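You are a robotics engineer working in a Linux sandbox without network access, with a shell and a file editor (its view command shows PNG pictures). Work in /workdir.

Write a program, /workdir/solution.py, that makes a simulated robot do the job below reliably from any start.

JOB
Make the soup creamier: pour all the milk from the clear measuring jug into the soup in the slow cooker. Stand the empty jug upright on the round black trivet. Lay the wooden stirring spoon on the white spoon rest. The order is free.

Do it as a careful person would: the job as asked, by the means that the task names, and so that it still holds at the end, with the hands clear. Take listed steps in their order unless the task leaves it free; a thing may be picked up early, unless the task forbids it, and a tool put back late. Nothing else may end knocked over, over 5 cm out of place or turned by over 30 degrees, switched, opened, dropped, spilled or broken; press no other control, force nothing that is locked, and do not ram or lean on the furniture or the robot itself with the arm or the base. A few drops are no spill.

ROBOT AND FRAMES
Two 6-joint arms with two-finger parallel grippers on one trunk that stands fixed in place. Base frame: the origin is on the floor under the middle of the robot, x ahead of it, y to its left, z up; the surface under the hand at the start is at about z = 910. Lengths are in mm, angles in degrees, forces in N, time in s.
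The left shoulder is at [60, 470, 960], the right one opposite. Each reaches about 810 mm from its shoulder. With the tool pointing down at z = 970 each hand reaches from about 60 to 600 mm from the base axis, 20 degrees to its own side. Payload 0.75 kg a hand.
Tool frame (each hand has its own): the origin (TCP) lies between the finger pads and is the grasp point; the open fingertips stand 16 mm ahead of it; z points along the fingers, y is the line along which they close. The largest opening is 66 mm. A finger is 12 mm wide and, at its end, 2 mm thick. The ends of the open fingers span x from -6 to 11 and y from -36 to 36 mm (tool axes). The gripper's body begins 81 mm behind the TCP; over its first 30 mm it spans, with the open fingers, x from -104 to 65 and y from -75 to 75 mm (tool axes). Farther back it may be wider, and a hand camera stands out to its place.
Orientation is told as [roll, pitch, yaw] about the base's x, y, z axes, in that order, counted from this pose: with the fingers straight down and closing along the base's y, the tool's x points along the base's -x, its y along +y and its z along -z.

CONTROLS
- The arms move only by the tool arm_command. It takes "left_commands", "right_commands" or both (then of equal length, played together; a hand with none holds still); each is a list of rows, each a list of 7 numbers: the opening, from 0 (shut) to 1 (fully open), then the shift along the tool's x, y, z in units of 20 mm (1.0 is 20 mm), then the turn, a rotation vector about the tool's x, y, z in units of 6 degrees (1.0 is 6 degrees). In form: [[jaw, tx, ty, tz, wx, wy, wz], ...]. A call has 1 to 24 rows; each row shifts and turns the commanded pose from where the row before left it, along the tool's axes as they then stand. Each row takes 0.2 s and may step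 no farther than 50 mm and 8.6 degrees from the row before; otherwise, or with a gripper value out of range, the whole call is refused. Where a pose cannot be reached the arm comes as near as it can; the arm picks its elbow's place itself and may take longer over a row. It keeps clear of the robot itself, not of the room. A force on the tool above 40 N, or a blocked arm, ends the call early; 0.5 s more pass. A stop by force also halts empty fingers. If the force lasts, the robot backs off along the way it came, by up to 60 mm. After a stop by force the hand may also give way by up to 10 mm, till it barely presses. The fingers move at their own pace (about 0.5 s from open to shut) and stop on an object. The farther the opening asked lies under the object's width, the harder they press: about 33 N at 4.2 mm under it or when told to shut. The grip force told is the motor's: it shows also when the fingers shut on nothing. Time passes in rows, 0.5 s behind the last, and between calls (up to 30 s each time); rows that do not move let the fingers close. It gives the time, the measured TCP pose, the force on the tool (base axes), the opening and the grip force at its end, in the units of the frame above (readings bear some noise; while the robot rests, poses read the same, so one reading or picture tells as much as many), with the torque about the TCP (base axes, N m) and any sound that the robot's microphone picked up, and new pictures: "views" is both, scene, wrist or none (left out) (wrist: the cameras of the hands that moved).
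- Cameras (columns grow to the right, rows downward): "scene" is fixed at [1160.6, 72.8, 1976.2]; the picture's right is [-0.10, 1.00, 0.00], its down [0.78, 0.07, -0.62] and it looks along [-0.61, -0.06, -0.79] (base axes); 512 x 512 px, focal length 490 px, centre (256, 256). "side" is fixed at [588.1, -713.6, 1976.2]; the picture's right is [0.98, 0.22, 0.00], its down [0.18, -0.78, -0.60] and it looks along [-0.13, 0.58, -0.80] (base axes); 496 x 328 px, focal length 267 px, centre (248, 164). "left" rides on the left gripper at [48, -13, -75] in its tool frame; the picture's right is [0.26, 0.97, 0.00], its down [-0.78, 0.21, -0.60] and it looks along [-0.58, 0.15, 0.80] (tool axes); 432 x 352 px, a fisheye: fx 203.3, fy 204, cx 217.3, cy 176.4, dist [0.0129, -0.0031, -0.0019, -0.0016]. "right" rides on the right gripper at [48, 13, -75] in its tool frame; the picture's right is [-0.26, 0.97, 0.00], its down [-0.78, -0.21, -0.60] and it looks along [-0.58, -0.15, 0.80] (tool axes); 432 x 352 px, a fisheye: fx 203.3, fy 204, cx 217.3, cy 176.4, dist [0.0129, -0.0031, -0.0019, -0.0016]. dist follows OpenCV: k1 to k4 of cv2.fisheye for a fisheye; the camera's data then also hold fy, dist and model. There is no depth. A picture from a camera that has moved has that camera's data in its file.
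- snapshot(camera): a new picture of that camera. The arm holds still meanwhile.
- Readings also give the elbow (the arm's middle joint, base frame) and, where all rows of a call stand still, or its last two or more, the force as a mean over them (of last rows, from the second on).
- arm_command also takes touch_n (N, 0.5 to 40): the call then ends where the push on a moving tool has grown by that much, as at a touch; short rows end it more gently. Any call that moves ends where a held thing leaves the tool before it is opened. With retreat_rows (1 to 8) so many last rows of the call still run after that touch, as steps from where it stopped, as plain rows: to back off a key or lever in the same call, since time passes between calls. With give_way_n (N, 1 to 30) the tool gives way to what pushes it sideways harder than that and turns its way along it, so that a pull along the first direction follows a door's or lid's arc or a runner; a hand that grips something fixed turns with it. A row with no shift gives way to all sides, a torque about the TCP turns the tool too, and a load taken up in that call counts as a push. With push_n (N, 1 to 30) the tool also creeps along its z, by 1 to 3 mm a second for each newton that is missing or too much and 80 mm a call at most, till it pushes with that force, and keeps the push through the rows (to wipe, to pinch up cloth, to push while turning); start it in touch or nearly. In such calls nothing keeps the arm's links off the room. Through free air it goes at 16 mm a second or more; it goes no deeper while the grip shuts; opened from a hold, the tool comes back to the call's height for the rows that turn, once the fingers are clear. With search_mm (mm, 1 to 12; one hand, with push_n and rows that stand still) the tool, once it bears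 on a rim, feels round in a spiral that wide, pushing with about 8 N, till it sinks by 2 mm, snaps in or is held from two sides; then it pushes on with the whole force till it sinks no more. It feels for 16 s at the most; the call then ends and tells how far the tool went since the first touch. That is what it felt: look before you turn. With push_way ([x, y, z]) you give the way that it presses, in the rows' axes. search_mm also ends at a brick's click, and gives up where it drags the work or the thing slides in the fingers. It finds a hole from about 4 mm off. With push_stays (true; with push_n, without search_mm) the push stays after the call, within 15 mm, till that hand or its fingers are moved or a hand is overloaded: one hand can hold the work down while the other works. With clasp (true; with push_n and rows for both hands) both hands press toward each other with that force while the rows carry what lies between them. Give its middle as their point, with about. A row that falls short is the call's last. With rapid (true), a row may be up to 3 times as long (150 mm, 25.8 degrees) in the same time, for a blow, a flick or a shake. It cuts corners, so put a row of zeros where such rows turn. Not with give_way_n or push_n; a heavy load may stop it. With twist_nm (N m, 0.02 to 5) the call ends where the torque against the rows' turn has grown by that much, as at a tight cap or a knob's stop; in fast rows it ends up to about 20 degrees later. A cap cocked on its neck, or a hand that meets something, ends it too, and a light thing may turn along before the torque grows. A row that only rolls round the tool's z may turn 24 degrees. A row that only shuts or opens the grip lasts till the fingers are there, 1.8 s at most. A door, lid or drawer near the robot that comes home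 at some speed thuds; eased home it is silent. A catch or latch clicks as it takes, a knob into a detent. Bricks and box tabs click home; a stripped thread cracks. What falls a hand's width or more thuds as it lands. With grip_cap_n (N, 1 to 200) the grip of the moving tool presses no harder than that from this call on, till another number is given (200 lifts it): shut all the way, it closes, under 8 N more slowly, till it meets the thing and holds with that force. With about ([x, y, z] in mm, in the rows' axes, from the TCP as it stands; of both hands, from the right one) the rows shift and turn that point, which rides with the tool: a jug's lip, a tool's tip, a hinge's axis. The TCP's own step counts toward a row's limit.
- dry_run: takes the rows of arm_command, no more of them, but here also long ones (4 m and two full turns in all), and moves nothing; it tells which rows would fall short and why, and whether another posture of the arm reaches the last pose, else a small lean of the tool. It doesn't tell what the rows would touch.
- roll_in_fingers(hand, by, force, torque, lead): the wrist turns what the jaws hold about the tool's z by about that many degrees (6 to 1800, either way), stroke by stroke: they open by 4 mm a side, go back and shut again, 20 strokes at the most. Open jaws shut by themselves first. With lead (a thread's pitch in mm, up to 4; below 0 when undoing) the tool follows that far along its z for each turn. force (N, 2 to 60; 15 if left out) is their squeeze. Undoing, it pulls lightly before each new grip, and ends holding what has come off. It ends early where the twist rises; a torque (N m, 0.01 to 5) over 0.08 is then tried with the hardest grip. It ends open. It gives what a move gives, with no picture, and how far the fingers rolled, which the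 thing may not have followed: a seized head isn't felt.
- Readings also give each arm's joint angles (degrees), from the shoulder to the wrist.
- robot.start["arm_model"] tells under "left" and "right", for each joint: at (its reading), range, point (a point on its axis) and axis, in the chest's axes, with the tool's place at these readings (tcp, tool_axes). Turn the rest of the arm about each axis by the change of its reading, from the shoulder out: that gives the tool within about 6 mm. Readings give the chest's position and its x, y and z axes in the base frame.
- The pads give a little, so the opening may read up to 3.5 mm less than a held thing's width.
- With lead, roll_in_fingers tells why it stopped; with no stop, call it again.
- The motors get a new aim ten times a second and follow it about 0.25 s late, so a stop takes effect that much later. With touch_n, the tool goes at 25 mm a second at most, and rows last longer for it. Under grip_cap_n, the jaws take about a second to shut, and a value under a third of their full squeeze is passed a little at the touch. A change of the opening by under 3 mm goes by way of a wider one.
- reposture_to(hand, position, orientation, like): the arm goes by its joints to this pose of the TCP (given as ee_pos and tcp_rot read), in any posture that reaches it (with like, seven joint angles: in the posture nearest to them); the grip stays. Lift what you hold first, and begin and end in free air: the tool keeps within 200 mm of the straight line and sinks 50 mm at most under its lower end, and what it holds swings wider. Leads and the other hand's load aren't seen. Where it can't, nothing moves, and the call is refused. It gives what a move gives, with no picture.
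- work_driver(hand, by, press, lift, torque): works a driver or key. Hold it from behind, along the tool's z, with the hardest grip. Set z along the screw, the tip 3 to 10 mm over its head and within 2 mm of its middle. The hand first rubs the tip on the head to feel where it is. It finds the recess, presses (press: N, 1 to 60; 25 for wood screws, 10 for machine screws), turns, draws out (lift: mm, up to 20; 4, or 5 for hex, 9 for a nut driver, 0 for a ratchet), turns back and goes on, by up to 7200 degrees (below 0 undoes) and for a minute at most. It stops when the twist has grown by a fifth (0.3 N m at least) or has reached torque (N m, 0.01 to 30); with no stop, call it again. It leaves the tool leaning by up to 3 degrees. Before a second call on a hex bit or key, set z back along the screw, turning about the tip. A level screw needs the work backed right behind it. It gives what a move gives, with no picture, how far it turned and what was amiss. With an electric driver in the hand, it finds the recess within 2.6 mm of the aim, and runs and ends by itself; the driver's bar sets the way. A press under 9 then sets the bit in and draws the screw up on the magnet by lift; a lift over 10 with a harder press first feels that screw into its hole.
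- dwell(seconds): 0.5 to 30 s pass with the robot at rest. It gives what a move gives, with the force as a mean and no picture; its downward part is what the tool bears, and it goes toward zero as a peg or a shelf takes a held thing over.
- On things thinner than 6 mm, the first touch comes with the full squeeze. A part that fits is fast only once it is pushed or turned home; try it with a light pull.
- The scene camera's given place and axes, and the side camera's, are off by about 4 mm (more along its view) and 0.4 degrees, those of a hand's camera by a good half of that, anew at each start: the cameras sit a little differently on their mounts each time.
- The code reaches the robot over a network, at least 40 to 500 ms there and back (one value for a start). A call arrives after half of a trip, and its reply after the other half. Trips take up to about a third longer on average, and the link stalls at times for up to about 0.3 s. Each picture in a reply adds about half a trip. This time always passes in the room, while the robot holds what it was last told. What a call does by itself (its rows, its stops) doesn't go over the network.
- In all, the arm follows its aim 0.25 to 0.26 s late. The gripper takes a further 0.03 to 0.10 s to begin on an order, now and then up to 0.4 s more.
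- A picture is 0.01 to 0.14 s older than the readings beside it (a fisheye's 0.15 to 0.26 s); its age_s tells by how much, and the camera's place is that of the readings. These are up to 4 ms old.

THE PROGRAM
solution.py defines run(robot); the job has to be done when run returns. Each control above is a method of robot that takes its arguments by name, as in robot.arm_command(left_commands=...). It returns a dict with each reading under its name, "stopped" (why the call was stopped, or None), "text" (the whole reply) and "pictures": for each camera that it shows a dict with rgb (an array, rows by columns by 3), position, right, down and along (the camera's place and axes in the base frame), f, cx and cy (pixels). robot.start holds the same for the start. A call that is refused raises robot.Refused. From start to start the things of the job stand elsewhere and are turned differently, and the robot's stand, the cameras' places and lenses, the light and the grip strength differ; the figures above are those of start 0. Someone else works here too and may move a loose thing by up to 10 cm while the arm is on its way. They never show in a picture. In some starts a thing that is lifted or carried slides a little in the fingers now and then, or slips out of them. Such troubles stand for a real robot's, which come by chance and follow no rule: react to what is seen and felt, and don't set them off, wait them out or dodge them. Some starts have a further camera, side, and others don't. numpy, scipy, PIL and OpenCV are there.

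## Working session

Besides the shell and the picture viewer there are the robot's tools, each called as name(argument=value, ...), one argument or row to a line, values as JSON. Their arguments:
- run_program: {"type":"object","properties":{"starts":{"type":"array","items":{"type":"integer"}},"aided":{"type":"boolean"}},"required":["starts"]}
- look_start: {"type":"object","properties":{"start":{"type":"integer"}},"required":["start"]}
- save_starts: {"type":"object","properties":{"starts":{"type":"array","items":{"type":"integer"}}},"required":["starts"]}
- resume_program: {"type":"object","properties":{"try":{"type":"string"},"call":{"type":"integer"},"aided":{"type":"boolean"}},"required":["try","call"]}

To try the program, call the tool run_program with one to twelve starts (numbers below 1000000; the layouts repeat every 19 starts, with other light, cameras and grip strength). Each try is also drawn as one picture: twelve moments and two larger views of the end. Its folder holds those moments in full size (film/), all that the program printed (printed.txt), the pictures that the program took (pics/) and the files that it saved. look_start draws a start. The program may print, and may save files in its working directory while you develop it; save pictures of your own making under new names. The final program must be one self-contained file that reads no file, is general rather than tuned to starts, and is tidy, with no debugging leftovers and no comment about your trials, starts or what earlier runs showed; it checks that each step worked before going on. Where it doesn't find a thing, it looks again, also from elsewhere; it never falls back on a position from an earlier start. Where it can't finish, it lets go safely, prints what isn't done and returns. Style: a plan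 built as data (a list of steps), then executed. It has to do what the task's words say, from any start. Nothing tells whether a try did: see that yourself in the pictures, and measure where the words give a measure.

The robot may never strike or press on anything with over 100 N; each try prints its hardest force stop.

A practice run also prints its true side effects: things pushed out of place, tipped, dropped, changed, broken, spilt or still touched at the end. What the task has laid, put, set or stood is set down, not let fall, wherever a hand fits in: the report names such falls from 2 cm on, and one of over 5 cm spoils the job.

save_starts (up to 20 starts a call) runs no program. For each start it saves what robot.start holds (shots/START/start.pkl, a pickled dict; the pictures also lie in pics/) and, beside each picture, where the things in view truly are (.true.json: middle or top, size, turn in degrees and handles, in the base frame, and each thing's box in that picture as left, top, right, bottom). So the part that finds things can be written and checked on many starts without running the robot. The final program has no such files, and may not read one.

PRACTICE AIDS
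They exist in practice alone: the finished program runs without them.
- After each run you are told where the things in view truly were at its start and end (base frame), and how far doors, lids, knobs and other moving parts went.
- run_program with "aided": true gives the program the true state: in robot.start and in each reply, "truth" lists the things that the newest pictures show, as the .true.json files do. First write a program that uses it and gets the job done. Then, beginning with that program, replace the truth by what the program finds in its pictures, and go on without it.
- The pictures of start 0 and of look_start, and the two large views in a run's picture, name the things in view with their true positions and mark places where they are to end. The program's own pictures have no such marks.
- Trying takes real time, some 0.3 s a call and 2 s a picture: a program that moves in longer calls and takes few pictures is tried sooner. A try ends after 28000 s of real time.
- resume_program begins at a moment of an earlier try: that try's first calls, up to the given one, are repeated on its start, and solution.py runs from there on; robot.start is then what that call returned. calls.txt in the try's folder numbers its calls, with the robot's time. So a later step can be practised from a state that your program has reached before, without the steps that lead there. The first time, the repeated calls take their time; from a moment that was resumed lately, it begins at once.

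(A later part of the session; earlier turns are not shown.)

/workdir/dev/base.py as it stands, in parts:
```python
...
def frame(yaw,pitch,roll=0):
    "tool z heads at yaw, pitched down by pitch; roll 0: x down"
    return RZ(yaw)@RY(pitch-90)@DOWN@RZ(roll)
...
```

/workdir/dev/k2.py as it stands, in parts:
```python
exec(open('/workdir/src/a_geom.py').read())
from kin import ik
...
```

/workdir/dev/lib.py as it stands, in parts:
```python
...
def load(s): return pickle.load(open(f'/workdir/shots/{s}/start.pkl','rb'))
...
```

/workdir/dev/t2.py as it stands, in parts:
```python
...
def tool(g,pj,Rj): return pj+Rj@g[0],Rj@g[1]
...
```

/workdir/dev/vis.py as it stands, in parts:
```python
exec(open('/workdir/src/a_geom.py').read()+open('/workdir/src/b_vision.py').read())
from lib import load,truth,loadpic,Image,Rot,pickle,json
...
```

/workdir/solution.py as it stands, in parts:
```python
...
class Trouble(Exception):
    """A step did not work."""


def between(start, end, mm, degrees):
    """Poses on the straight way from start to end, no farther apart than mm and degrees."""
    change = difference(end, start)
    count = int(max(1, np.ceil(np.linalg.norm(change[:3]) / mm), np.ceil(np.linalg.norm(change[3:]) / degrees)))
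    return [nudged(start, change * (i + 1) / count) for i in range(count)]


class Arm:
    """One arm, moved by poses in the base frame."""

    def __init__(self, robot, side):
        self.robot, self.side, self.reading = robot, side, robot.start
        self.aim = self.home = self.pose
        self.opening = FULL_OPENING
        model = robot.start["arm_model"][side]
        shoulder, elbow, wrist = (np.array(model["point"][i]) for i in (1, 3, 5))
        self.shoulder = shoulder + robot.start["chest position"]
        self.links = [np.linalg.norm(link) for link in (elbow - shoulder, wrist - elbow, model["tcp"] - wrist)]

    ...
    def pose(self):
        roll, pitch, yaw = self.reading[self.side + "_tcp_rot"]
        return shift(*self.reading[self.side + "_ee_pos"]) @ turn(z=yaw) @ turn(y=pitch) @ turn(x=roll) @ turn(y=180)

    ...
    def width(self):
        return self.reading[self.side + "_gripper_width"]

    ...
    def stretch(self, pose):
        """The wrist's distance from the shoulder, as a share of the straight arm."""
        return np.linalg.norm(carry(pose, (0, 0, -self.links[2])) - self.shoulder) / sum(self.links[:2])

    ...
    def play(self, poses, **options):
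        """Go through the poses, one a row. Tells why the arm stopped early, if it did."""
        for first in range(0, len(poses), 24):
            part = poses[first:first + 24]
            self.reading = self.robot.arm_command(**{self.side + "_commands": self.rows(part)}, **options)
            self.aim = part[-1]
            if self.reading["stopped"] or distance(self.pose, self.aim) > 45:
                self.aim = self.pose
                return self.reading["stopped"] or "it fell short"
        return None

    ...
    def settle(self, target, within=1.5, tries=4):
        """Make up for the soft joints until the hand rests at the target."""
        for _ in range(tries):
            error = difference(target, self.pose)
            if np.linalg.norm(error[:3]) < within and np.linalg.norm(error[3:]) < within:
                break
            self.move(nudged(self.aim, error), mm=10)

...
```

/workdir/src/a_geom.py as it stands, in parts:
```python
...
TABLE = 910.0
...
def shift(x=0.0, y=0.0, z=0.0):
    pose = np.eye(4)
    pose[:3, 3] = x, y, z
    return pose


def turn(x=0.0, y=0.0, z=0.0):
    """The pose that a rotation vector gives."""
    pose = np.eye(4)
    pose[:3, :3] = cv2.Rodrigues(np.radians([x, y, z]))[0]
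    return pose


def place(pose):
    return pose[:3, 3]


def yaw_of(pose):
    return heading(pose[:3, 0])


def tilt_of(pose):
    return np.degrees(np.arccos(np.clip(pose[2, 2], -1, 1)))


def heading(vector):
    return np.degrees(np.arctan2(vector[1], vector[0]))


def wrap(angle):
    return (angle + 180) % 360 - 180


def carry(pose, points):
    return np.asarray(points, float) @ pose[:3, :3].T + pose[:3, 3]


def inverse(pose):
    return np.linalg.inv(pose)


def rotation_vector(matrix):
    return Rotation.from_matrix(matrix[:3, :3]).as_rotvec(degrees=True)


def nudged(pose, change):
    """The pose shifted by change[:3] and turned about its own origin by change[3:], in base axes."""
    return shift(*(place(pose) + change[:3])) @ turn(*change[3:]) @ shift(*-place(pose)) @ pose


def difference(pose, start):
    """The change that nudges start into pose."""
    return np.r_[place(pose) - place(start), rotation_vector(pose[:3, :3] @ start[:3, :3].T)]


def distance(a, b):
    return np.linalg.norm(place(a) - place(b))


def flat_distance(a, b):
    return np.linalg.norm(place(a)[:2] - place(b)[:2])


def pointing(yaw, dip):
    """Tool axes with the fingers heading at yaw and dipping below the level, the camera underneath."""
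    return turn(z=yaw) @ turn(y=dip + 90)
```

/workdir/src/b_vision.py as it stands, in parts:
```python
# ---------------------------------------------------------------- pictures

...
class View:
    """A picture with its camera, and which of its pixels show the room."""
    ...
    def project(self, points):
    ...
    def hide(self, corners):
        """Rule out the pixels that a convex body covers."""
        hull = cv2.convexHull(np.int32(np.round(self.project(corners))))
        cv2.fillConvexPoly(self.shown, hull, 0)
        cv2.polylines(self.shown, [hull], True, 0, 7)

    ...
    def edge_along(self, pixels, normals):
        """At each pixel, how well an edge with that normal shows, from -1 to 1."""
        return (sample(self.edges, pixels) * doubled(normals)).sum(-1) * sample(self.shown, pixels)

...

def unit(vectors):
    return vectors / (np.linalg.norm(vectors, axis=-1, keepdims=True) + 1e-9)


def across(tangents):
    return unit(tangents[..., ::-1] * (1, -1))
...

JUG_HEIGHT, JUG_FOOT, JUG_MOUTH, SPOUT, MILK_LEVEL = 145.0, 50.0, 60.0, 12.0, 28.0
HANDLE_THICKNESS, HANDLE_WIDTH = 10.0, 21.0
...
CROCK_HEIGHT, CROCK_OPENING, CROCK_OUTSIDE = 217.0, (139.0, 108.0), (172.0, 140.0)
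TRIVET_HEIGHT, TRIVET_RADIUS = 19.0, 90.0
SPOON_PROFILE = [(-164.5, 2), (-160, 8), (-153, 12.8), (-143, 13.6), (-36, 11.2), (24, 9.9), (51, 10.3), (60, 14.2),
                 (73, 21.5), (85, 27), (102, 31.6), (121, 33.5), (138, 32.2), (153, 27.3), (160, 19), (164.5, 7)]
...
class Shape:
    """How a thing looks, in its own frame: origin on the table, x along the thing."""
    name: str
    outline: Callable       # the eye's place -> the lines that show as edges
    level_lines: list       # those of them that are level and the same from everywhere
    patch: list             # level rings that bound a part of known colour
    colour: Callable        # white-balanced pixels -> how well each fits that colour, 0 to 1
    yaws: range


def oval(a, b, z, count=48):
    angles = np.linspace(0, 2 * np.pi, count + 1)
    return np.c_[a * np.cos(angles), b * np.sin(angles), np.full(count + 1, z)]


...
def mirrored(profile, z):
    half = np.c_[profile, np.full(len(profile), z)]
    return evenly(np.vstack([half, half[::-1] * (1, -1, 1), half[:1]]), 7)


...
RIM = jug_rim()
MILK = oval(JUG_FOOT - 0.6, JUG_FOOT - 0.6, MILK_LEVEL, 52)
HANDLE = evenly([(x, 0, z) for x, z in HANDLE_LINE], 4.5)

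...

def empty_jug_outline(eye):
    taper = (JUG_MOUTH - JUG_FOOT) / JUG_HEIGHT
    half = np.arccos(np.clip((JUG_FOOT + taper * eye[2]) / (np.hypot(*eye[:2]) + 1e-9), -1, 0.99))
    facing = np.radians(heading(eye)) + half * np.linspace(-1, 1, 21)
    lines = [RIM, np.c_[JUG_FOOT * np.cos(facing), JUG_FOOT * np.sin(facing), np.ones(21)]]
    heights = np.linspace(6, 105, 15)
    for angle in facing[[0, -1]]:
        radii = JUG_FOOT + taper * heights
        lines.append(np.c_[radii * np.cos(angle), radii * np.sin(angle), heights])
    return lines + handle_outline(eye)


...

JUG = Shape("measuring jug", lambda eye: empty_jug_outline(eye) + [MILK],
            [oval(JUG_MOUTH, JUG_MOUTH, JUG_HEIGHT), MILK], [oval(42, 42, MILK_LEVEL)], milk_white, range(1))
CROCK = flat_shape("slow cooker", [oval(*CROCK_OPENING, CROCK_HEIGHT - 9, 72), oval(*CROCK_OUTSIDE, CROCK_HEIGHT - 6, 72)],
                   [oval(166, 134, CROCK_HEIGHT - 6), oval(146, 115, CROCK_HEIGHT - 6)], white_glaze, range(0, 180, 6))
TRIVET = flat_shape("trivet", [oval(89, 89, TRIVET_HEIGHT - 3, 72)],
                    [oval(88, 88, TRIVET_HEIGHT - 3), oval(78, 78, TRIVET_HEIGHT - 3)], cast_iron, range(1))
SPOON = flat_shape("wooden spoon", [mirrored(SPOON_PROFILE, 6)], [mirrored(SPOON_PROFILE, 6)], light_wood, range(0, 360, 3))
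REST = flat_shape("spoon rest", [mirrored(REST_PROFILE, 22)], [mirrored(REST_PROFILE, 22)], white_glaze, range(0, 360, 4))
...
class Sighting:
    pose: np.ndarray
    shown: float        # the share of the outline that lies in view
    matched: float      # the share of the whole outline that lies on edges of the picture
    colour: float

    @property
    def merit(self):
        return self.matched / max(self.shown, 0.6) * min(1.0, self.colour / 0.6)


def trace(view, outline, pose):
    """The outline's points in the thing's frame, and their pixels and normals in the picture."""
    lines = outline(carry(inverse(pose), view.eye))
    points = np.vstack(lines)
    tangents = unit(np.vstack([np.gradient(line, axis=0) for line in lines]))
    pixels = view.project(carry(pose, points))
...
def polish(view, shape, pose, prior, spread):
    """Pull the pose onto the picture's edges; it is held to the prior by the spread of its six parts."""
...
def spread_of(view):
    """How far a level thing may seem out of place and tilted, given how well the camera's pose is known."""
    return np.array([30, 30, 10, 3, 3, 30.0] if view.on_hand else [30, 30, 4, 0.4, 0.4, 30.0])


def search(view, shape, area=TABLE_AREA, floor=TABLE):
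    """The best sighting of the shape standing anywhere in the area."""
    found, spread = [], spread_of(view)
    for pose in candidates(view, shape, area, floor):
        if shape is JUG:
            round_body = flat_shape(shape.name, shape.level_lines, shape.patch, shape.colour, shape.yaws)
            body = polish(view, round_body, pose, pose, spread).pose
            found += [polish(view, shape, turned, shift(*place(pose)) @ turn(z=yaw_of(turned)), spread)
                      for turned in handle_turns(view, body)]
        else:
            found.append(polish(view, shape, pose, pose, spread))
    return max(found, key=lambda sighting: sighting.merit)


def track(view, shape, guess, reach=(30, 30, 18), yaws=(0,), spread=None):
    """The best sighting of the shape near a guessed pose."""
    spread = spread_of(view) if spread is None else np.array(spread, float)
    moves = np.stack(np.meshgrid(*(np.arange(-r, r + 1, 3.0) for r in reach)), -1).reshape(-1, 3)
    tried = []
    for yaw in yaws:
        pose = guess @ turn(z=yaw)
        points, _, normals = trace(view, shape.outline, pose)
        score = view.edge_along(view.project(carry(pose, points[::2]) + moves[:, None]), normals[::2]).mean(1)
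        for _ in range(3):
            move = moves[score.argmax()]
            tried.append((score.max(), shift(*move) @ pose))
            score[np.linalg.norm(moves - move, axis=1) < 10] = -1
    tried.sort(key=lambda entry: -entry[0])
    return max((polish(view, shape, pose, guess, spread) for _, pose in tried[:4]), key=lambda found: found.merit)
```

```bash
cd /workdir; python3 - <<'E'
import re
p='src/a_geom.py'; s=open(p).read()
s=s.replace('''    return turn(z=yaw) @ turn(y=dip + 90)
''','''    return turn(z=yaw) @ turn(y=dip + 90)


def facing(tool):
    """The yaw that pointing() would take for this tool pose."""
    return wrap(heading(tool[:3, 1]) - 90)


def levelled(pose):
    return shift(*place(pose)) @ turn(z=yaw_of(pose))


def unit(vectors):
    return vectors / (np.linalg.norm(vectors, axis=-1, keepdims=True) + 1e-9)


def way_out(point, pose, span, clearance):
    """The level shift that takes a point to a clearance from the span of a pose's x axis."""
    along = np.clip(carry(inverse(pose), point)[0], *span)
    away = (point - carry(pose, (along, 0, 0))) * (1, 1, 0)
    return unit(away) * max(0.0, clearance - np.linalg.norm(away))
''')
open(p,'w').write(s)
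p='src/b_vision.py'; s=open(p).read()
s=s.replace('''def unit(vectors):
    return vectors / (np.linalg.norm(vectors, axis=-1, keepdims=True) + 1e-9)


''','')
s=s.replace('JUG_HEIGHT, JUG_FOOT, JUG_MOUTH, SPOUT, MILK_LEVEL = 145.0, 50.0, 60.0, 12.0, 28.0','JUG_HEIGHT, JUG_FOOT, JUG_MOUTH, SPOUT = 145.0, 50.0, 60.0, 12.0')
s=s.replace('''    yaws: range

''','''    yaws: range
    has_handle: bool = False

''',1)
s=s.replace("MILK = oval(JUG_FOOT - 0.6, JUG_FOOT - 0.6, MILK_LEVEL, 52)\n","")
s=s.replace("def empty_jug_outline(eye):","def jug_outline(eye):")
s=s.replace('''    facing = np.radians(heading(eye)) + half * np.linspace(-1, 1, 21)
    lines = [RIM, np.c_[JUG_FOOT * np.cos(facing), JUG_FOOT * np.sin(facing), np.ones(21)]]''','''    front = np.radians(heading(eye)) + half * np.linspace(-1, 1, 21)
    lines = [RIM, np.c_[JUG_FOOT * np.cos(front), JUG_FOOT * np.sin(front), np.ones(21)]]''').replace("for angle in facing[[0, -1]]","for angle in front[[0, -1]]")
s=s.replace('''JUG = Shape("measuring jug", lambda eye: empty_jug_outline(eye) + [MILK],
            [oval(JUG_MOUTH, JUG_MOUTH, JUG_HEIGHT), MILK], [oval(42, 42, MILK_LEVEL)], milk_white, range(1))
''','''def jug_shape(level):
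    radius = JUG_FOOT - 2.5 + (JUG_MOUTH - JUG_FOOT) * level / JUG_HEIGHT
    milk = oval(radius, radius, level, 52)
    return Shape("measuring jug", lambda eye: jug_outline(eye) + [milk], [oval(JUG_MOUTH, JUG_MOUTH, JUG_HEIGHT), milk],
                 [oval(42, 42, level)], milk_white, range(1), has_handle=True)


FULL_JUG, EMPTY_JUG = jug_shape(28.0), jug_shape(3.0)
''')
s=s.replace("if shape is JUG:","if shape.has_handle:")
s=s.replace('''    @property
    def merit(self):
        return self.matched / max(self.shown, 0.6) * min(1.0, self.colour / 0.6)
''','''    @property
    def merit(self):
        """How sure a find this is, from 0 to 1; most of the thing has to be in view."""
        return self.matched / max(self.shown, 0.6) * min(1.0, self.colour / 0.6)

    @property
    def fit(self):
        """How well the part in view fits, from 0 to 1."""
        return self.matched / max(self.shown, 0.25)
''')
i=s.index('def track(')
s=s[:i]+'''def track(view, shape, guess, reach=(30, 30, 18)):
    """The best sighting of the shape within reach of a guessed pose."""
    moves = np.stack(np.meshgrid(*(np.arange(-r, r + 1, 3.0) for r in reach)), -1).reshape(-1, 3)
    points, _, normals = trace(view, shape.outline, guess)
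    score = view.edge_along(view.project(carry(guess, points[::2]) + moves[:, None]), normals[::2]).mean(1)
    found = []
    for _ in range(3):
        move = moves[score.argmax()]
        found.append(polish(view, shape, shift(*move) @ guess, guess, spread_of(view)))
        score[np.linalg.norm(moves - move, axis=1) < 10] = -1
    return max(found, key=lambda sighting: sighting.matched)


def spot(view, shape, guess):
    """The best sighting of the shape at a guessed pose or wherever it has been pushed from there."""
    x, y, z = place(guess)
    found = track(view, shape, guess), search(view, shape, (x - 300, x + 300, y - 300, y + 300), z)
    return max(found, key=lambda sighting: sighting.merit)


def hide_spoon(view, spoon):
    for part in (SPOON_PROFILE[:7], SPOON_PROFILE[6:]):
        view.hide(carry(spoon, np.vstack([mirrored(part, 2), mirrored(part, 10)])))


'''
open(p,'w').write(s)
E
cat > src/c_arm.py <<'E'
# ---------------------------------------------------------------- the arms

FULL_OPENING = 66.0
FINGERTIP = 16.0


class Trouble(Exception):
    """A step did not work."""


@dataclass
class Load:
    """A thing in a hand."""
    name: str
    grip: np.ndarray        # the hand's pose in the thing's frame
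    origin: np.ndarray      # where the thing was taken from


def between(start, end, mm, degrees):
    """Poses on the straight way from start to end, no farther apart than mm and degrees."""
    change = difference(end, start)
    count = int(max(1, np.ceil(np.linalg.norm(change[:3]) / mm), np.ceil(np.linalg.norm(change[3:]) / degrees)))
    return [nudged(start, change * (i + 1) / count) for i in range(count)]


class Arm:
    """One arm, moved by poses in the base frame."""

    def __init__(self, robot, side):
        self.robot, self.side, self.reading = robot, side, robot.start
        self.aim = self.home = self.pose
        self.opening, self.load = FULL_OPENING, None
        model = robot.start["arm_model"][side]
        shoulder, elbow, wrist = (np.array(model["point"][i]) for i in (1, 3, 5))
        self.shoulder = shoulder + robot.start["chest position"]
        self.links = [np.linalg.norm(link) for link in (elbow - shoulder, wrist - elbow, model["tcp"] - wrist)]

    @property
    def pose(self):
        roll, pitch, yaw = self.reading[self.side + "_tcp_rot"]
        return shift(*self.reading[self.side + "_ee_pos"]) @ turn(z=yaw) @ turn(y=pitch) @ turn(x=roll) @ turn(y=180)

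    @property
    def width(self):
        return self.reading[self.side + "_gripper_width"]

    def inward(self, point):
        """The level direction from a point to the shoulder."""
        return unit((self.shoulder - point) * (1, 1, 0))

    def stretch(self, pose):
        """The wrist's distance from the shoulder, as a share of the straight arm."""
        return np.linalg.norm(carry(pose, (0, 0, -self.links[2])) - self.shoulder) / sum(self.links[:2])

    def within_reach(self, pose):
        """A pose in free air, drawn toward the shoulder as far as the arm needs."""
        nearer = [shift(*self.inward(place(pose)) * mm) @ pose for mm in range(0, 300, 5)]
        return next((near for near in nearer if self.stretch(near) < 0.94), pose)

    def rows(self, poses):
        steps = [inverse(before) @ pose for before, pose in zip([self.aim, *poses], poses)]
        return [[self.opening / FULL_OPENING, *(place(step) / 20).tolist(), *(rotation_vector(step) / 6).tolist()]
                for step in steps]

    def play(self, poses):
        """Go through the poses, one a row, watching the way and the grip."""
        for first in range(0, len(poses), 24):
            part = poses[first:first + 24]
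            self.reading = self.robot.arm_command(**{self.side + "_commands": self.rows(part)})
            astray = self.reading["stopped"] or distance(self.pose, part[-1]) > 45
            self.aim = self.pose if astray else part[-1]
            if self.load and self.width < 3:
                lost, self.load = self.load, None
                raise Trouble(f"the {lost.name} slipped out of the {self.side} hand")
            if astray:
                raise Trouble(f"the {self.side} arm did not get there: {self.reading['stopped'] or 'out of reach'}")

    def move(self, *targets, mm=20, degrees=6):
        self.play([pose for start, end in zip([self.aim, *targets], targets) for pose in between(start, end, mm, degrees)])

    def swing(self, target, **pace):
        """Move, taking a wide turn by way of facing ahead, where the wrist has room."""
        start, end = facing(self.aim), facing(target)
        halfway = shift(*(place(self.aim) + place(target)) / 2) @ pointing((start + end) / 2, 90)
        self.move(*([halfway] if abs(end - start) > 150 else []), target, **pace)

    def settle(self, target):
        """Make up for the soft joints until the hand rests at the target."""
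        for _ in range(4):
            error = difference(target, self.pose)
            if np.linalg.norm(error[:3]) < 1.5 and np.linalg.norm(error[3:]) < 1.5:
                break
            self.move(nudged(self.aim, error), mm=10)

    def lower(self, height):
        """Sink straight down to a height, or until something bears the hand; then ease off."""
        heights = [(place(self.aim)[2], place(self.pose)[2])]
        while heights[-1][1] > height + 1:
            self.move(shift(z=-min(4, heights[-1][1] - height)) @ self.aim)
            heights.append((place(self.aim)[2], place(self.pose)[2]))
            asked, sunk = np.subtract(heights[-3:][0], heights[-1])
            lag = heights[-1][1] - heights[-1][0]
            if lag > 22 or (lag > 3 and len(heights) > 2 and sunk < 0.4 * asked):
                self.move(shift(z=asked - sunk) @ self.aim)
                break

    def wait(self, seconds):
        self.play([self.aim] * round(seconds / 0.2))

    def set_opening(self, opening):
        self.opening = opening
        self.wait(0.8)

    def look(self):
        self.wait(0.2)
        return View(self.robot.snapshot(camera=self.side)["pictures"][self.side], self.pose, self.width)

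    def park(self):
        self.opening = FULL_OPENING
        self.swing(self.home, mm=25, degrees=7)


E
cat > src/d_job.py <<'E'
# ---------------------------------------------------------------- finding things in the room

SURE = 0.6      # the least merit that counts as a find
LOOKOUTS = {"left": [(400, 150), (400, -50), (380, 350), (300, 100)],
            "right": [(450, -350), (420, -150), (450, -550), (300, -350)]}


class Job:
    """The robot, and where it last saw each thing."""

    def __init__(self, robot):
        self.robot = robot
        self.left, self.right = Arm(robot, "left"), Arm(robot, "right")
        self.cameras = [name for name in robot.start["pictures"] if name not in ("left", "right")]
        self.seen = {}
        self.jug = FULL_JUG

    def fixed_sightings(self, shape):
        """The sure finds of the fixed cameras, the best first."""
        found = []
        for camera in self.cameras:
            view = View(self.robot.snapshot(camera=camera)["pictures"][camera])
            if shape is not CROCK and CROCK.name in self.seen:
                view.hide(carry(self.seen[CROCK.name], oval(*CROCK_OUTSIDE, CROCK_HEIGHT)))
            found.append(search(view, shape))
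        return sorted((sighting for sighting in found if sighting.merit > SURE), key=lambda sighting: -sighting.merit)

    def guesses(self, arm, shape):
        """Where a thing may be: by the fixed cameras, where it just was, then by a free hand's camera."""
        for sighting in self.fixed_sightings(shape):
            yield levelled(sighting.pose)
        if shape.name in self.seen:
            yield levelled(self.seen[shape.name])
        for x, y in [] if arm.load else LOOKOUTS[arm.side]:
            arm.swing(arm.within_reach(shift(x, y, TABLE) @ pointing(0, 60) @ shift(z=-330)))
            sighting = search(arm.look(), shape)
            if sighting.merit > SURE - 0.1:
                yield levelled(sighting.pose)

    def find(self, arm, shape, *viewpoints):
        """A thing's pose as the hand's camera sees it from one of the viewpoints, which go with its pose."""
        for guess in self.guesses(arm, shape):
            for viewpoint in viewpoints * 2:
                arm.swing(arm.within_reach(viewpoint(guess)))
                sighting = spot(look_past_load(arm), shape, guess)
                if sighting.merit > SURE:
                    self.seen[shape.name] = sighting.pose
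                    if flat_distance(sighting.pose, guess) < 50:
                        return sighting.pose
                    guess = levelled(sighting.pose)
        raise Trouble(f"the {shape.name} is not to be found")


def look_past_load(arm):
    """A picture from the hand without the spoon that it may hold, whose seat in the fingers is noted."""
    view = arm.look()
    if arm.load and arm.load.name == SPOON.name:
        spoon = track(view, SPOON, arm.pose @ inverse(arm.load.grip), (9, 18, 9))
        if spoon.fit > SURE:
            arm.load.grip = inverse(spoon.pose) @ arm.pose
        hide_spoon(view, arm.pose @ inverse(arm.load.grip))
    return view


def confirm(view, shape, pose, reach):
    """The pose of a thing that has to be within reach of where it was seen before."""
    sighting = track(view, shape, pose, (reach,) * 3)
    if sighting.fit < SURE or distance(sighting.pose, pose) > 1.5 * reach:
        raise Trouble(f"the {shape.name} is no longer where it was")
    return sighting.pose


def close_in(arm, shape, pose, stations):
    """Go by stations (the hand's pose in the thing's frame, and how far off the thing may be), looking at each."""
    for station, reach in stations:
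        arm.swing(pose @ station, mm=15)
        arm.settle(pose @ station)
        pose = confirm(arm.look(), shape, pose, reach)
    return pose


def grasp(arm, shape, pose, widths):
    arm.set_opening(0)
    arm.wait(0.6)
    if not widths[0] < arm.width < widths[1]:
        raise Trouble(f"the fingers missed the {shape.name}")
    arm.load = Load(shape.name, inverse(pose) @ arm.pose, pose)


def release(arm, opening):
    arm.load = None
    arm.set_opening(opening)


def overview(pose):
    return shift(*place(pose)) @ pointing(0, 70) @ shift(z=-250)


# ---------------------------------------------------------------- the spoon

SPOON_NECK = 36.0
SPOON_CARRIED = 120.0
SPOON_ON_REST = shift(x=-32, z=15) @ turn(y=3)


def find_rest(job):
    if not job.right.load:
        job.find(job.right, REST, overview)


def pick_up_spoon(job):
    arm = job.right
    if arm.load:
        return
    spoon = job.find(arm, SPOON, overview)
    handle_ahead = -120 < wrap(yaw_of(spoon) + 180) < 160
    grip = shift(SPOON_NECK, 0, FINGERTIP) @ pointing(180 if handle_ahead else 0, 90)
    arm.opening = 46.0
    spoon = close_in(arm, SPOON, levelled(spoon), [(grip @ shift(x=35, z=-130), 27), (grip @ shift(z=-35), 15)])
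    arm.settle(spoon @ grip @ shift(z=-25))
    arm.lower(place(spoon @ grip)[2] + 1)
    spoon = confirm(arm.look(), SPOON, spoon, 9)
    grasp(arm, SPOON, spoon, (14, 30))
    arm.move(shift(z=SPOON_CARRIED) @ arm.aim, mm=10)


def lay_spoon(job):
    arm = job.right

    def beside(side, height):
        def viewpoint(rest):
            hand = rest @ shift(x=-15, z=height) @ arm.load.grip
            return shift(*unit(arm.inward(place(hand)) * (1, 0, 0)) * side) @ hand
        return viewpoint

    rest = job.find(arm, REST, beside(100, SPOON_CARRIED), beside(-90, SPOON_CARRIED + 60))
    for height in (35, 20):
        hand = shift(z=height) @ rest @ SPOON_ON_REST @ arm.load.grip
        arm.move(shift(z=max(0, place(arm.aim)[2] - place(hand)[2]) / 2) @ hand, hand, mm=12)
        arm.settle(hand)
        rest = confirm(look_past_load(arm), REST, rest, 12)
    set_spoon_down(arm, rest @ SPOON_ON_REST)


def set_spoon_down(arm, spoon):
    hand = spoon @ arm.load.grip
    arm.settle(shift(z=place(arm.pose)[2] - place(hand)[2]) @ hand)
    arm.lower(place(hand)[2] + 1)
    release(arm, arm.width + 10)
    arm.move(shift(z=SPOON_CARRIED) @ arm.aim, mm=10)


def put_spoon_back(job):
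    arm = job.right
    above = arm.load.origin @ arm.load.grip
    arm.move(shift(z=SPOON_CARRIED / 2) @ arm.aim)
    arm.swing(shift(z=SPOON_CARRIED) @ above)
    arm.move(shift(z=30) @ above)
    set_spoon_down(arm, arm.load.origin)


def check_spoon(job):
    arm = job.right
    arm.opening = FULL_OPENING
    arm.swing(arm.within_reach(overview(job.seen[REST.name])))
    view = arm.look()
    spoon = spot(view, SPOON, levelled(job.seen[REST.name]) @ SPOON_ON_REST)
    hide_spoon(view, spoon.pose)
    rest = track(view, REST, levelled(spoon.pose) @ shift(*-place(SPOON_ON_REST)), (21, 21, 12))
    if spoon.merit < SURE or rest.fit < SURE:
        raise Trouble("the spoon is not seen on its rest")
    job.seen.update({SPOON.name: spoon.pose, REST.name: rest.pose})
    bowl, handle = carry(inverse(rest.pose) @ spoon.pose, [(110, 0, 0), (-60, 0, 0)])
    if not 35 < bowl[0] < 105 or abs(bowl[1]) > 20 or abs(handle[1]) > 20:
        raise Trouble("the spoon does not lie well on its rest")


# ---------------------------------------------------------------- the jug

HANDLE_GRIP = shift(95.5, 0, 100)
LIP = shift(-JUG_MOUTH - SPOUT, 0, JUG_HEIGHT)
JUG_CARRIED = TABLE + CROCK_HEIGHT + 55     # the height of its lowest point over the slow cooker
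LAST_TILT = 105


def find_crock(job):
    found = [sighting.pose for sighting in job.fixed_sightings(CROCK)]
    if found:
        agreed = [place(pose) for pose in found if flat_distance(pose, found[0]) < 50]
        job.seen[CROCK.name] = shift(*np.mean(agreed, 0)[:2], TABLE) @ turn(z=yaw_of(found[0]))
    elif CROCK.name not in job.seen:
        job.find(job.left, CROCK, lambda crock: shift(z=CROCK_HEIGHT) @ overview(crock))


def clear_of_crock(job, jug):
    """The jug's pose, shifted to where it can rise past the slow cooker's rim and lid clips."""
    return shift(*way_out(place(jug), job.seen[CROCK.name], (-110, 110), 240)) @ jug


def carried(job, jug):
    """The hand's pose with the jug high over a place."""
    return job.left.within_reach(shift(z=JUG_CARRIED + 10 - place(jug)[2]) @ clear_of_crock(job, jug) @ job.left.load.grip)


def jug_view(jug):
    return shift(*place(jug)) @ shift(z=JUG_HEIGHT / 2) @ pointing(0, 50) @ shift(z=-260)


def pick_up_jug(job):
    """One finger goes between the handle and the wall; the hand comes from the side of the robot."""
    arm = job.left
    if arm.load:
        return
    jug = levelled(job.find(arm, job.jug, jug_view))
    across_handle = min((-90, 90), key=lambda yaw: abs(wrap(yaw_of(jug) + yaw - 10)))
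    steep, grip = (HANDLE_GRIP @ pointing(across_handle, dip) for dip in (45, 15))
    jug = close_in(arm, job.jug, jug, [(steep @ shift(z=-150), 27), (grip @ shift(z=-95), 21), (grip @ shift(z=-45), 12)])
    arm.set_opening(36.0)
    jug = close_in(arm, job.jug, jug, [(grip @ shift(z=4), 9)])
    grasp(arm, job.jug, jug, (5, 14))
    arm.load.grip = grip @ shift(z=4)
    arm.move(shift(z=40) @ arm.aim, mm=5)
    arm.move(shift(z=60) @ clear_of_crock(job, jug) @ arm.load.grip, carried(job, jug), mm=15)


def pouring(job, tilt, back):
    """The hand's pose with the jug tilted, its lip that far from the soup's middle, turned to spare the arm's reach."""
    arm, middle = job.left, place(job.seen[CROCK.name])
    under_lip = JUG_HEIGHT * np.cos(np.radians(tilt)) - (JUG_MOUTH + SPOUT - JUG_FOOT) * np.sin(np.radians(tilt))
    lip = middle + arm.inward(middle) * (back + max(0, 50 - tilt))
    poses = [shift(*lip[:2], JUG_CARRIED + max(0, under_lip)) @ turn(z=yaw) @ turn(y=-tilt) @ inverse(LIP) @ arm.load.grip
             for yaw in range(360)]
    return min(poses, key=arm.stretch)


def pour_milk(job):
    arm = job.left
    if job.jug is EMPTY_JUG:
        return
    arm.move(pouring(job, 0, 60), mm=12, degrees=3)
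    find_crock(job)
    back = next((back for back in range(25, 55, 5) if arm.stretch(pouring(job, 60, back)) < 0.95), 55)
    arm.move(*(pouring(job, tilt, back) for tilt in range(0, 61, 10)), mm=10, degrees=3)
    arm.move(*(pouring(job, tilt, back) for tilt in range(65, LAST_TILT + 1, 5)), mm=6, degrees=1.3)
    arm.wait(4)
    if tilt_of(arm.pose @ inverse(arm.load.grip)) < 95:
        raise Trouble("the jug did not tip far enough")
    job.jug = EMPTY_JUG
    arm.move(*(pouring(job, tilt, back) for tilt in range(LAST_TILT - 15, -1, -15)), mm=15, degrees=4)


def trivet_view(trivet):
    return shift(*place(trivet)) @ shift(z=70) @ pointing(65, 50) @ shift(z=-320)


def place_on_trivet(job, trivet):
    """The jug's place: the trivet's middle, or a little off it if the spoon's handle reaches there."""
    middle = place(trivet) + (0, 0, TRIVET_HEIGHT)
    if SPOON.name not in job.seen:
        return middle
    aside = way_out(middle, job.seen[SPOON.name], (-150, 150), 92)
    return middle + unit(aside) * min(25, np.linalg.norm(aside))


def stand_jug(job):
    """The left hand carries, while the right hand's camera tells how the jug hangs over the trivet."""
    arm, watcher = job.left, job.right
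    trivet = job.find(watcher, TRIVET, trivet_view)
    goal = place_on_trivet(job, trivet)
    handle_side = np.sign(wrap(-facing(arm.load.grip)))
    yaw = heading(-arm.inward(goal)) + 120 * handle_side
    jug = shift(*goal[:2], TABLE + TRIVET_HEIGHT + 45) @ turn(z=yaw)
    arm.move(carried(job, jug), clear_of_crock(job, jug) @ arm.load.grip, jug @ arm.load.grip, mm=18, degrees=5)
    hanging = shift(*goal) @ shift(z=45) @ turn(z=yaw)
    for _ in range(4):
        arm.settle(jug @ arm.load.grip)
        view = watcher.look()
        over, under = track(view, job.jug, hanging, (45, 45, 27)), spot(view, TRIVET, trivet)
        if under.merit < SURE - 0.1:
            raise Trouble("the trivet is no longer in view")
        trivet = job.seen[TRIVET.name] = under.pose
        hanging = over.pose if over.merit > SURE - 0.1 else hanging
        miss = shift(*(place_on_trivet(job, trivet) - place(hanging))[:2])
        if np.linalg.norm(place(miss)) < 8:
            break
        jug, hanging = miss @ jug, miss @ hanging
        arm.move(miss @ arm.aim, mm=10)
    set_jug_down(arm, place(jug)[2] - 45)


def set_jug_down(arm, height):
    arm.lower(height + place(arm.load.grip)[2] - 20)
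    release(arm, 38.0)
    arm.move(shift(*unit(arm.aim[:3, 2] * (1, 1, 0)) * -45) @ arm.aim, mm=6)
    arm.move(arm.aim @ shift(z=-50), mm=12)
    arm.park()


def put_jug_back(job):
    arm, jug = job.left, job.left.load.origin
    above = shift(z=45) @ jug
    arm.move(carried(job, jug), clear_of_crock(job, above) @ arm.load.grip, above @ arm.load.grip, mm=15, degrees=4)
    set_jug_down(arm, place(jug)[2])


def check_jug(job):
    arm, trivet = job.right, job.seen[TRIVET.name]
    arm.swing(arm.within_reach(trivet_view(trivet)))
    view = arm.look()
    trivet = spot(view, TRIVET, trivet)
    x, y, z = place(trivet.pose)
    empty, full = (search(view, shape, (x - 200, x + 200, y - 200, y + 200), z + TRIVET_HEIGHT)
                   for shape in (EMPTY_JUG, FULL_JUG))
    if min(trivet.merit, max(empty.merit, full.merit)) < SURE - 0.1:
        raise Trouble("the jug is not seen standing on the trivet")
    job.seen.update({TRIVET.name: trivet.pose, EMPTY_JUG.name: empty.pose})
    if full.merit > empty.merit + 0.05:
        job.jug = FULL_JUG
        raise Trouble("there is still milk in the jug")
    if flat_distance(empty.pose, trivet.pose) > TRIVET_RADIUS - JUG_FOOT:
        raise Trouble("the jug stands off the trivet's middle")


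# ---------------------------------------------------------------- the plan

ATTEMPTS = 5


@dataclass(frozen=True)
class Chore:
    """A part of the job. When one of its steps fails, the hands draw back and it begins anew."""
    words: str
    steps: tuple
    check: Callable
    put_back: Callable


PLAN = [
    Chore("lay the spoon on the spoon rest",
          (find_rest, pick_up_spoon, lay_spoon), check_spoon, put_spoon_back),
    Chore("pour the milk into the soup and stand the jug on the trivet",
          (find_crock, pick_up_jug, pour_milk, stand_jug), check_jug, put_jug_back),
]


def attempt(job, *steps):
    """Run the steps in turn, as far as they work; tells whether all did."""
    for step in steps:
        try:
            step(job)
        except (Trouble, job.robot.Refused) as trouble:
            print(f"{step.__name__.replace('_', ' ')}: {trouble}")
            return False
    return True


def draw_back(job):
    """Free the empty hands from whatever they are at."""
    for arm in (job.left, job.right):
        if not arm.load and distance(arm.aim, arm.home) > 1:
            arm.set_opening(max(arm.opening, 36.0))
            arm.move(arm.within_reach(arm.aim @ shift(z=-90)), mm=10)
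            arm.park()


def park(job):
    for arm in (job.left, job.right):
        if not arm.load and distance(arm.aim, arm.home) > 1:
            arm.park()


def carry_out(job, chore):
    for _ in range(ATTEMPTS):
        if attempt(job, *chore.steps, chore.check, park):
            return True
        attempt(job, draw_back)
    if job.left.load or job.right.load:
        attempt(job, chore.put_back, park)
    return False


def run(robot):
    job = Job(robot)
    done = [carry_out(job, chore) for chore in PLAN]
    for chore, worked in zip(PLAN, done):
        still_holds = worked and (chore is PLAN[-1] or attempt(job, chore.check, park) or carry_out(job, chore))
        print(f"{'Done' if still_holds else 'NOT DONE'}: {chore.words}.")
E
cat > dev/log.py <<'E'


# ======== development logging
import pickle, time
np.set_printoptions(suppress=True,precision=1,linewidth=220)
_T={}; _pic=[0]
def _P(p): return np.r_[place(p),yaw_of(p),rotation_vector(p[:3,:3]@levelled(p)[:3,:3].T)[:2]]
_NAMES={'slow cooker':'stoneware crock'}
def _true(name):
    o=_T.get(_NAMES.get(name,name))
    if not o: return ''
    P=shift(*o['centre'])@turn(z=o['yaw'])
    if 'jug' in name: P=P@shift(x=-14)
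    return 'true %s yaw %s tilt %s z %s'%(place(P),o['yaw'],o['tilt'],o['foot_top_z'])
def _wrap(name):
    f=globals()[name]
    def g(view,shape,*a,**k):
        _d[0]+=1; r=f(view,shape,*a,**k); _d[0]-=1
        if _d[0]==0:
            print('   #%d %s %s %s'%(view.n,view.cam,name,shape.name+(' (empty)' if shape is EMPTY_JUG else '')),_P(r.pose),'merit %.2f fit %.2f shown %.2f col %.2f'%(r.merit,r.fit,r.shown,r.colour),_true(shape.name))
            _LOG.append(dict(n=view.n,cam=view.cam,fn=name,shape=shape.name,empty=shape is EMPTY_JUG,args=a,pose=r.pose,merit=r.merit,fit=r.fit,shown=r.shown,tool=view.tool,opening=view.opening,truth=dict(_T))); pickle.dump(_LOG,open('log.pkl','wb'))
        return r
    globals()[name]=g
_d=[0]; _LOG=[]; _last=['']
for _n in('search','track','spot'): _wrap(_n)
_vi=View.__init__
def _init(self,picture,tool=None,opening=None): _vi(self,picture,tool,opening); self.n=_pic[0]; self.cam=_last[0]; self.tool=tool; self.opening=opening
View.__init__=_init
def _show(a,tag):
    r=a.reading;h=a.side
    print('   %s %s t %.0f'%(h,tag,r['time']),place(a.pose),'err',difference(a.pose,a.aim)[:3],'F',r[h+'_force'],'w',a.width,'q',np.delete(r[h+'_joint angles'],2).round(0),r.get('stopped') or '',_true(a.load.name) if a.load else '',r.get('sound') or '')
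_low=[False]
_play=Arm.play
def _p(self,poses):
    try: _play(self,poses)
    finally:
        if len(poses)>5 or _low[0] or self.reading.get('stopped'): _show(self,'lower' if _low[0] else 'move')
Arm.play=_p
_lower=Arm.lower
def _l(self,h):
    print('   lower to %.1f'%h); _low[0]=True
    try: _lower(self,h)
    finally: _low[0]=False
Arm.lower=_l
_attempt=attempt
def attempt(job,*steps):
    def named(s):
        def g(job): print('==',s.__name__); s(job)
        g.__name__=s.__name__; return g
    return _attempt(job,*map(named,steps))
class _R:
    def __init__(s,r): s.r=r; s.start=r.start; s.Refused=r.Refused; s.note(r.start)
    def note(s,o):
        t=o.get('truth') or []
        for x in t:
            old=_T.get(x['name'])
            if x['name'] in('measuring jug','stoneware crock','trivet','wooden spoon','spoon rest'): _T[x['name']]=x
        if 'text' in o:
            for l in o['text'].split('\n'):
                if any(k in l.lower() for k in('sound','thud','heard','click')): print('   SOUND',l)
        return o
    def snapshot(s,camera): _pic[0]+=1; _last[0]=camera; return s.note(s.r.snapshot(camera=camera))
    def arm_command(s,**k): return s.note(s.r.arm_command(**k))
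_run=run
def run(robot): _run(_R(robot))
E
cat > build.sh <<'E'
#!/bin/sh
cd /workdir; cat src/a_geom.py src/b_vision.py src/c_arm.py src/d_job.py > solution.py
[ "$1" = log ] && cat dev/log.py >> solution.py
python3 -c "import solution" && wc -l solution.py; rm -rf __pycache__
E
chmod +x build.sh; ./build.sh log
```

```text
1063 solution.py
```

run_program(
  starts=[7,5],
  aided=true,
)

```text
start 7: the program ran to its end; ended at 430 s after 250 calls; force stops 0; side effects: none; picture: runs/009_start7/film.png
truly, at the start (base frame, mm): measuring jug middle [380.0, 165.0, 983.0], turned 90.0 degrees; stoneware crock middle [650.0, 250.0, 1055.0], turned 76.0 degrees; trivet middle [420.0, -80.0, 920.0], turned 90.0 degrees; wooden spoon middle [399.0, -350.0, 917.0], turned 90.0 degrees; spoon rest middle [522.0, -301.0, 925.0], turned -77.0 degrees; pepper shaker middle [360.0, -580.0, 954.0], turned 130.0 degrees; carrot piece middle [590.0, 351.0, 1094.0], turned 76.0 degrees; potato chunk middle [583.0, 311.0, 1093.0], turned 76.0 degrees; potato chunk middle [593.0, 349.0, 1072.0], turned 76.0 degrees; potato chunk middle [592.0, 311.0, 1072.0], turned 76.0 degrees; carrot piece middle [574.0, 273.0, 1093.0], turned 76.0 degrees; beef crumble middle [600.0, 313.0, 1094.0], turned 76.0 degrees; potato chunk middle [591.0, 311.0, 1040.0], turned 76.0 degrees; melting cheese piece middle [626.0, 348.0, 1097.0], turned 76.0 degrees; potato chunk middle [589.0, 275.0, 1072.0], turned 76.0 degrees; slow cooker cord middle [348.0, 345.0, 822.0]
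truly, at the end (base frame, mm): measuring jug middle [422.0, -73.0, 1001.0], turned 61.0 degrees; stoneware crock middle [650.0, 250.0, 1055.0], turned 76.0 degrees; trivet middle [420.0, -81.0, 920.0], turned 90.0 degrees; wooden spoon middle [394.0, -350.0, 916.0], turned 89.0 degrees; spoon rest middle [522.0, -301.0, 925.0], turned -77.0 degrees; pepper shaker middle [360.0, -580.0, 954.0], turned 130.0 degrees; carrot piece middle [590.0, 351.0, 1094.0], turned 76.0 degrees; potato chunk middle [583.0, 311.0, 1093.0], turned 76.0 degrees; potato chunk middle [593.0, 349.0, 1072.0], turned 76.0 degrees; potato chunk middle [592.0, 311.0, 1072.0], turned 76.0 degrees; beef crumble middle [600.0, 313.0, 1094.0], turned 76.0 degrees; potato chunk middle [591.0, 311.0, 1040.0], turned 76.0 degrees; melting cheese piece middle [626.0, 348.0, 1097.0], turned 76.0 degrees; potato chunk middle [589.0, 275.0, 1072.0], turned 76.0 degrees; slow cooker cord middle [348.0, 345.0, 822.0]; potato chunk middle [596.0, 263.0, 1094.0], turned 76.0 degrees
truly, parts that move: left lid clip turns from 90 (shut) to 16 (open) degrees: 16 at the start, 16 to 16 on the way, 16 at the end; right lid clip turns from 90 (shut) to 16 (open) degrees: 16 at the start, 16 to 16 on the way, 16 at the end
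4.7 q [  56.   24.   88. -102.   28.  111.]  true [ 416.2  -83.2 1018. ] yaw 61.0 tilt 2 z [943.0, 1093.0] 
   left lower t 403 [ 484.3    2.9 1043.2] err [ 0.3 -1.5 -0.6] F [2.3, -1.8, 3.2] w 4.7 q [  56.   24.   89. -103.   28.  112.]  true [ 415.2  -83.2 1015. ] yaw 61.0 tilt 2 z [940.0, 1090.0] 
   left lower t 404 [ 484.4    2.8 1038.9] err [ 0.4 -1.6 -0.9] F [2.7, -2.1, 3.8] w 4.7 q [  56.   25.   89. -104.   28.  114.]  true [ 415.2  -83.2 1011. ] yaw 61.0 tilt 2 z [935.0, 1086.0] 
   left lower t 406 [ 483.9    3.5 1034.9] err [-0.1 -0.9 -0.9] F [1.0, -0.8, 3.7] w 4.7 q [  56.   25.   90. -105.   28.  115.]  true [ 415.2  -82.2 1006. ] yaw 61.0 tilt 2 z [931.0, 1082.0] 
   left lower t 407 [ 484.1    3.5 1031.6] err [ 0.1 -0.9 -0.2] F [1.7, -1.1, 5.7] w 4.7 q [  56.   25.   90. -106.   29.  116.]  true [ 415.2  -82.2 1003. ] yaw 61.0 tilt 2 z [928.0, 1078.0] 
   left lower t 408 [ 484.2    3.6 1030.3] err [ 0.2 -0.8  2.5] F [1.4, -0.3, 6.4] w 4.7 q [  56.   25.   90. -107.   29.  118.]  true [ 415.2  -83.2 1003. ] yaw 61.0 tilt 2 z [928.0, 1077.0] 
   left lower t 409 [ 484.3    3.3 1029.3] err [ 0.3 -1.1  5.5] F [1.3, -0.4, 6.7] w 4.7 q [  56.   25.   90. -108.   29.  119.]  true [ 416.2  -83.2 1002. ] yaw 61.0 tilt 1 z [927.0, 1077.0] 
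   left lower t 410 [ 484.7    4.1 1028.3] err [ 0.7 -0.3 -1.2] F [-3.2, 4.8, 1.6] w 4.7 q [  56.   25.   90. -107.   29.  119.]  true [ 417.4  -83.4 1002. ] yaw 62.0 tilt 2 z [927.0, 1078.0] 
   left move t 415 [ 446.6   22.6 1009.3] err [  2.4  -2.8 -20.2] F [10.8, -14.6, -4.5] w 38.8 q [  59.   21.  100. -110.   33.  123.]   
   left move t 422 [ 296.9  466.9 1158.2] err [-3.9 -3.   0. ] F [-7.5, -0.7, -11.3] w 65.9 q [  1. -20.  92.   0. 109.   1.]   
== check_jug
   #62 right spot trivet [418.6 -88.  913.6  -0.8   1.5   0.4] merit 0.91 fit 0.91 shown 1.00 col 0.98 true [420. -81. 920.] yaw 90.0 tilt 0 z [910.0, 930.0]
   #62 right search measuring jug (empty) [413.8 -89.7 930.   61.4   0.2  -0. ] merit 0.70 fit 0.70 shown 1.00 col 1.00 true [ 415.2  -85.2 1001. ] yaw 61.0 tilt 0 z [928.0, 1075.0]
   #62 right search measuring jug [ 403.3 -105.2  923.  -149.3   -6.1    3.8] merit 0.52 fit 0.52 shown 1.00 col 1.00 true [ 415.2  -85.2 1001. ] yaw 61.0 tilt 0 z [928.0, 1075.0]
== park
   right move t 430 [ 301.4 -467.2 1161.8] err [0.5 2.7 3.4] F [0.8, 0.7, 4.2] w 66.3 q [  1. -20.  90.   0. 109.  -0.]   
NOT DONE: lay the spoon on the spoon rest.
Done: pour the milk into the soup and stand the jug on the trivet.

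start 5: the program ran to its end; ended at 308 s after 216 calls; force stops 0; side effects: milk jug tipped; milk jug was dropped, not set down; picture: runs/009_start5/film.png
truly, at the start (base frame, mm): measuring jug middle [337.0, 74.0, 983.0], turned -87.0 degrees; stoneware crock middle [600.0, 200.0, 1055.0], turned 76.0 degrees; trivet middle [370.0, -130.0, 920.0], turned 90.0 degrees; wooden spoon middle [329.0, -405.0, 917.0], turned 80.0 degrees; spoon rest middle [488.0, -404.0, 925.0], turned -95.0 degrees; pepper shaker middle [310.0, -630.0, 954.0], turned 130.0 degrees; carrot piece middle [540.0, 301.0, 1094.0], turned 76.0 degrees; potato chunk middle [543.0, 299.0, 1072.0], turned 76.0 degrees; potato chunk middle [533.0, 261.0, 1093.0], turned 76.0 degrees; potato chunk middle [542.0, 261.0, 1072.0], turned 76.0 degrees; melting cheese piece middle [576.0, 298.0, 1097.0], turned 76.0 degrees; beef crumble middle [550.0, 263.0, 1094.0], turned 76.0 degrees; carrot piece middle [524.0, 223.0, 1093.0], turned 76.0 degrees; potato chunk middle [541.0, 261.0, 1040.0], turned 76.0 degrees; potato chunk middle [603.0, 316.0, 1100.0], turned 76.0 degrees; potato chunk middle [580.0, 288.0, 1071.0], turned 76.0 degrees
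truly, at the end (base frame, mm): measuring jug middle [416.0, 322.0, 967.0], turned -86.0 degrees; stoneware crock middle [600.0, 200.0, 1055.0], turned 76.0 degrees; trivet middle [370.0, -130.0, 920.0], turned 90.0 degrees; wooden spoon middle [489.0, -381.0, 931.0], turned -95.0 degrees; spoon rest middle [490.0, -405.0, 925.0], turned -97.0 degrees; pepper shaker middle [310.0, -630.0, 954.0], turned 130.0 degrees; carrot piece middle [540.0, 301.0, 1094.0], turned 76.0 degrees; potato chunk middle [543.0, 299.0, 1072.0], turned 76.0 degrees; potato chunk middle [533.0, 261.0, 1093.0], turned 76.0 degrees; potato chunk middle [542.0, 261.0, 1072.0], turned 76.0 degrees; beef crumble middle [550.0, 263.0, 1094.0], turned 76.0 degrees; melting cheese piece middle [576.0, 298.0, 1097.0], turned 76.0 degrees; potato chunk middle [541.0, 261.0, 1040.0], turned 76.0 degrees; carrot piece middle [524.0, 223.0, 1093.0], turned 76.0 degrees; potato chunk middle [603.0, 316.0, 1100.0], turned 76.0 degrees; potato chunk middle [586.0, 278.0, 1099.0], turned 76.0 degrees
truly, parts that move: left lid clip turns from 90 (shut) to 16 (open) degrees: 16 at the start, 16 to 16 on the way, 16 at the end
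0 side search measuring jug [386.1 -89.1 909.3  64.9   0.    0. ] merit 0.53 fit 0.53 shown 1.00 col 0.99 true [415. 336. 967.] yaw -86.0 tilt 86 z [886.0, 1048.0]
   left move t 270 [ 196.1   71.3 1187.8] err [ 11.9 -11.2  -6.1] F [0.0, 18.7, -13.6] w 66.1 q [ 89.  10.  61. -40. 102.  78.]   
   #61 left spot measuring jug [363.8  12.1 924.3  18.9   4.    1.9] merit 0.42 fit 0.42 shown 0.97 col 1.00 true [415. 336. 967.] yaw -86.0 tilt 86 z [886.0, 1048.0]
   #62 left spot measuring jug [363.2  12.2 925.   18.9   4.2   1.9] merit 0.42 fit 0.42 shown 0.97 col 1.00 true [415. 336. 967.] yaw -86.0 tilt 86 z [886.0, 1048.0]
   #63 left search measuring jug [375.6  19.6 917.4  33.8   0.1   1.2] merit 0.42 fit 0.42 shown 0.89 col 1.00 true [415. 336. 967.] yaw -86.0 tilt 86 z [886.0, 1048.0]
   #64 left search measuring jug [464.   -4.6 912.3  38.8   4.5   1. ] merit 0.47 fit 0.47 shown 0.86 col 1.00 true [415. 336. 967.] yaw -86.0 tilt 86 z [886.0, 1048.0]
   left move t 287 [ 227.5  332.5 1181.8] err [ 12.5 -17.5 -14. ] F [1.9, -8.4, 10.6] w 66.1 q [ 62. -36. 102. -25.  96.  56.]   
   #65 left search measuring jug [374.3 336.2 923.   40.8   1.1   5.3] merit 0.41 fit 0.41 shown 1.00 col 0.97 true [415. 336. 967.] yaw -86.0 tilt 86 z [886.0, 1048.0]
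   left move t 292 [ 146.8   87.4 1191.7] err [ 11.8 -12.6  -4.1] F [1.5, 18.2, -15.1] w 66.1 q [ 92.   8.  59. -31. 109.  80.]   
   #66 left search measuring jug [383.1  18.  906.3  19.8   2.6  -4.8] merit 0.42 fit 0.42 shown 0.91 col 1.00 true [415. 336. 967.] yaw -86.0 tilt 86 z [886.0, 1048.0]
pick up jug: the measuring jug is not to be found
== draw_back
   left move t 298 [  93.1  164.7 1257.8] err [ 10.  -20.  -15.9] F [1.5, -0.5, -9.8] w 66.1 q [102.   1.  54. -37. 126.  80.]   
   left move t 302 [ 308.9  454.2 1138.9] err [  9.  -15.9 -19.2] F [-11.6, 0.0, -9.7] w 66.1 q [  1. -18.  94.   3. 106.   2.]   
== check_spoon
   right move t 304 [ 394.6 -422.4 1166.2] err [-4.6 -1.4  0.5] F [-11.1, -3.3, -9.7] w 65.7 q [ 10. -14.  86.  -4.  88.  10.]   
   #67 right spot wooden spoon [ 494.  -383.4  938.7  -98.8   -6.8    4.5] merit 0.98 fit 0.98 shown 1.00 col 0.93 true [ 489. -381.  931.] yaw -95.0 tilt 4 z [919.0, 944.0]
   #67 right track spoon rest [ 484.5 -423.3  932.7  -97.3    1.3   -0.8] merit 0.93 fit 0.93 shown 0.60 col 0.79 true [ 490. -405.  925.] yaw -97.0 tilt 8 z [904.0, 946.0]
== park
Done: lay the spoon on the spoon rest.
NOT DONE: pour the milk into the soup and stand the jug on the trivet.
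```

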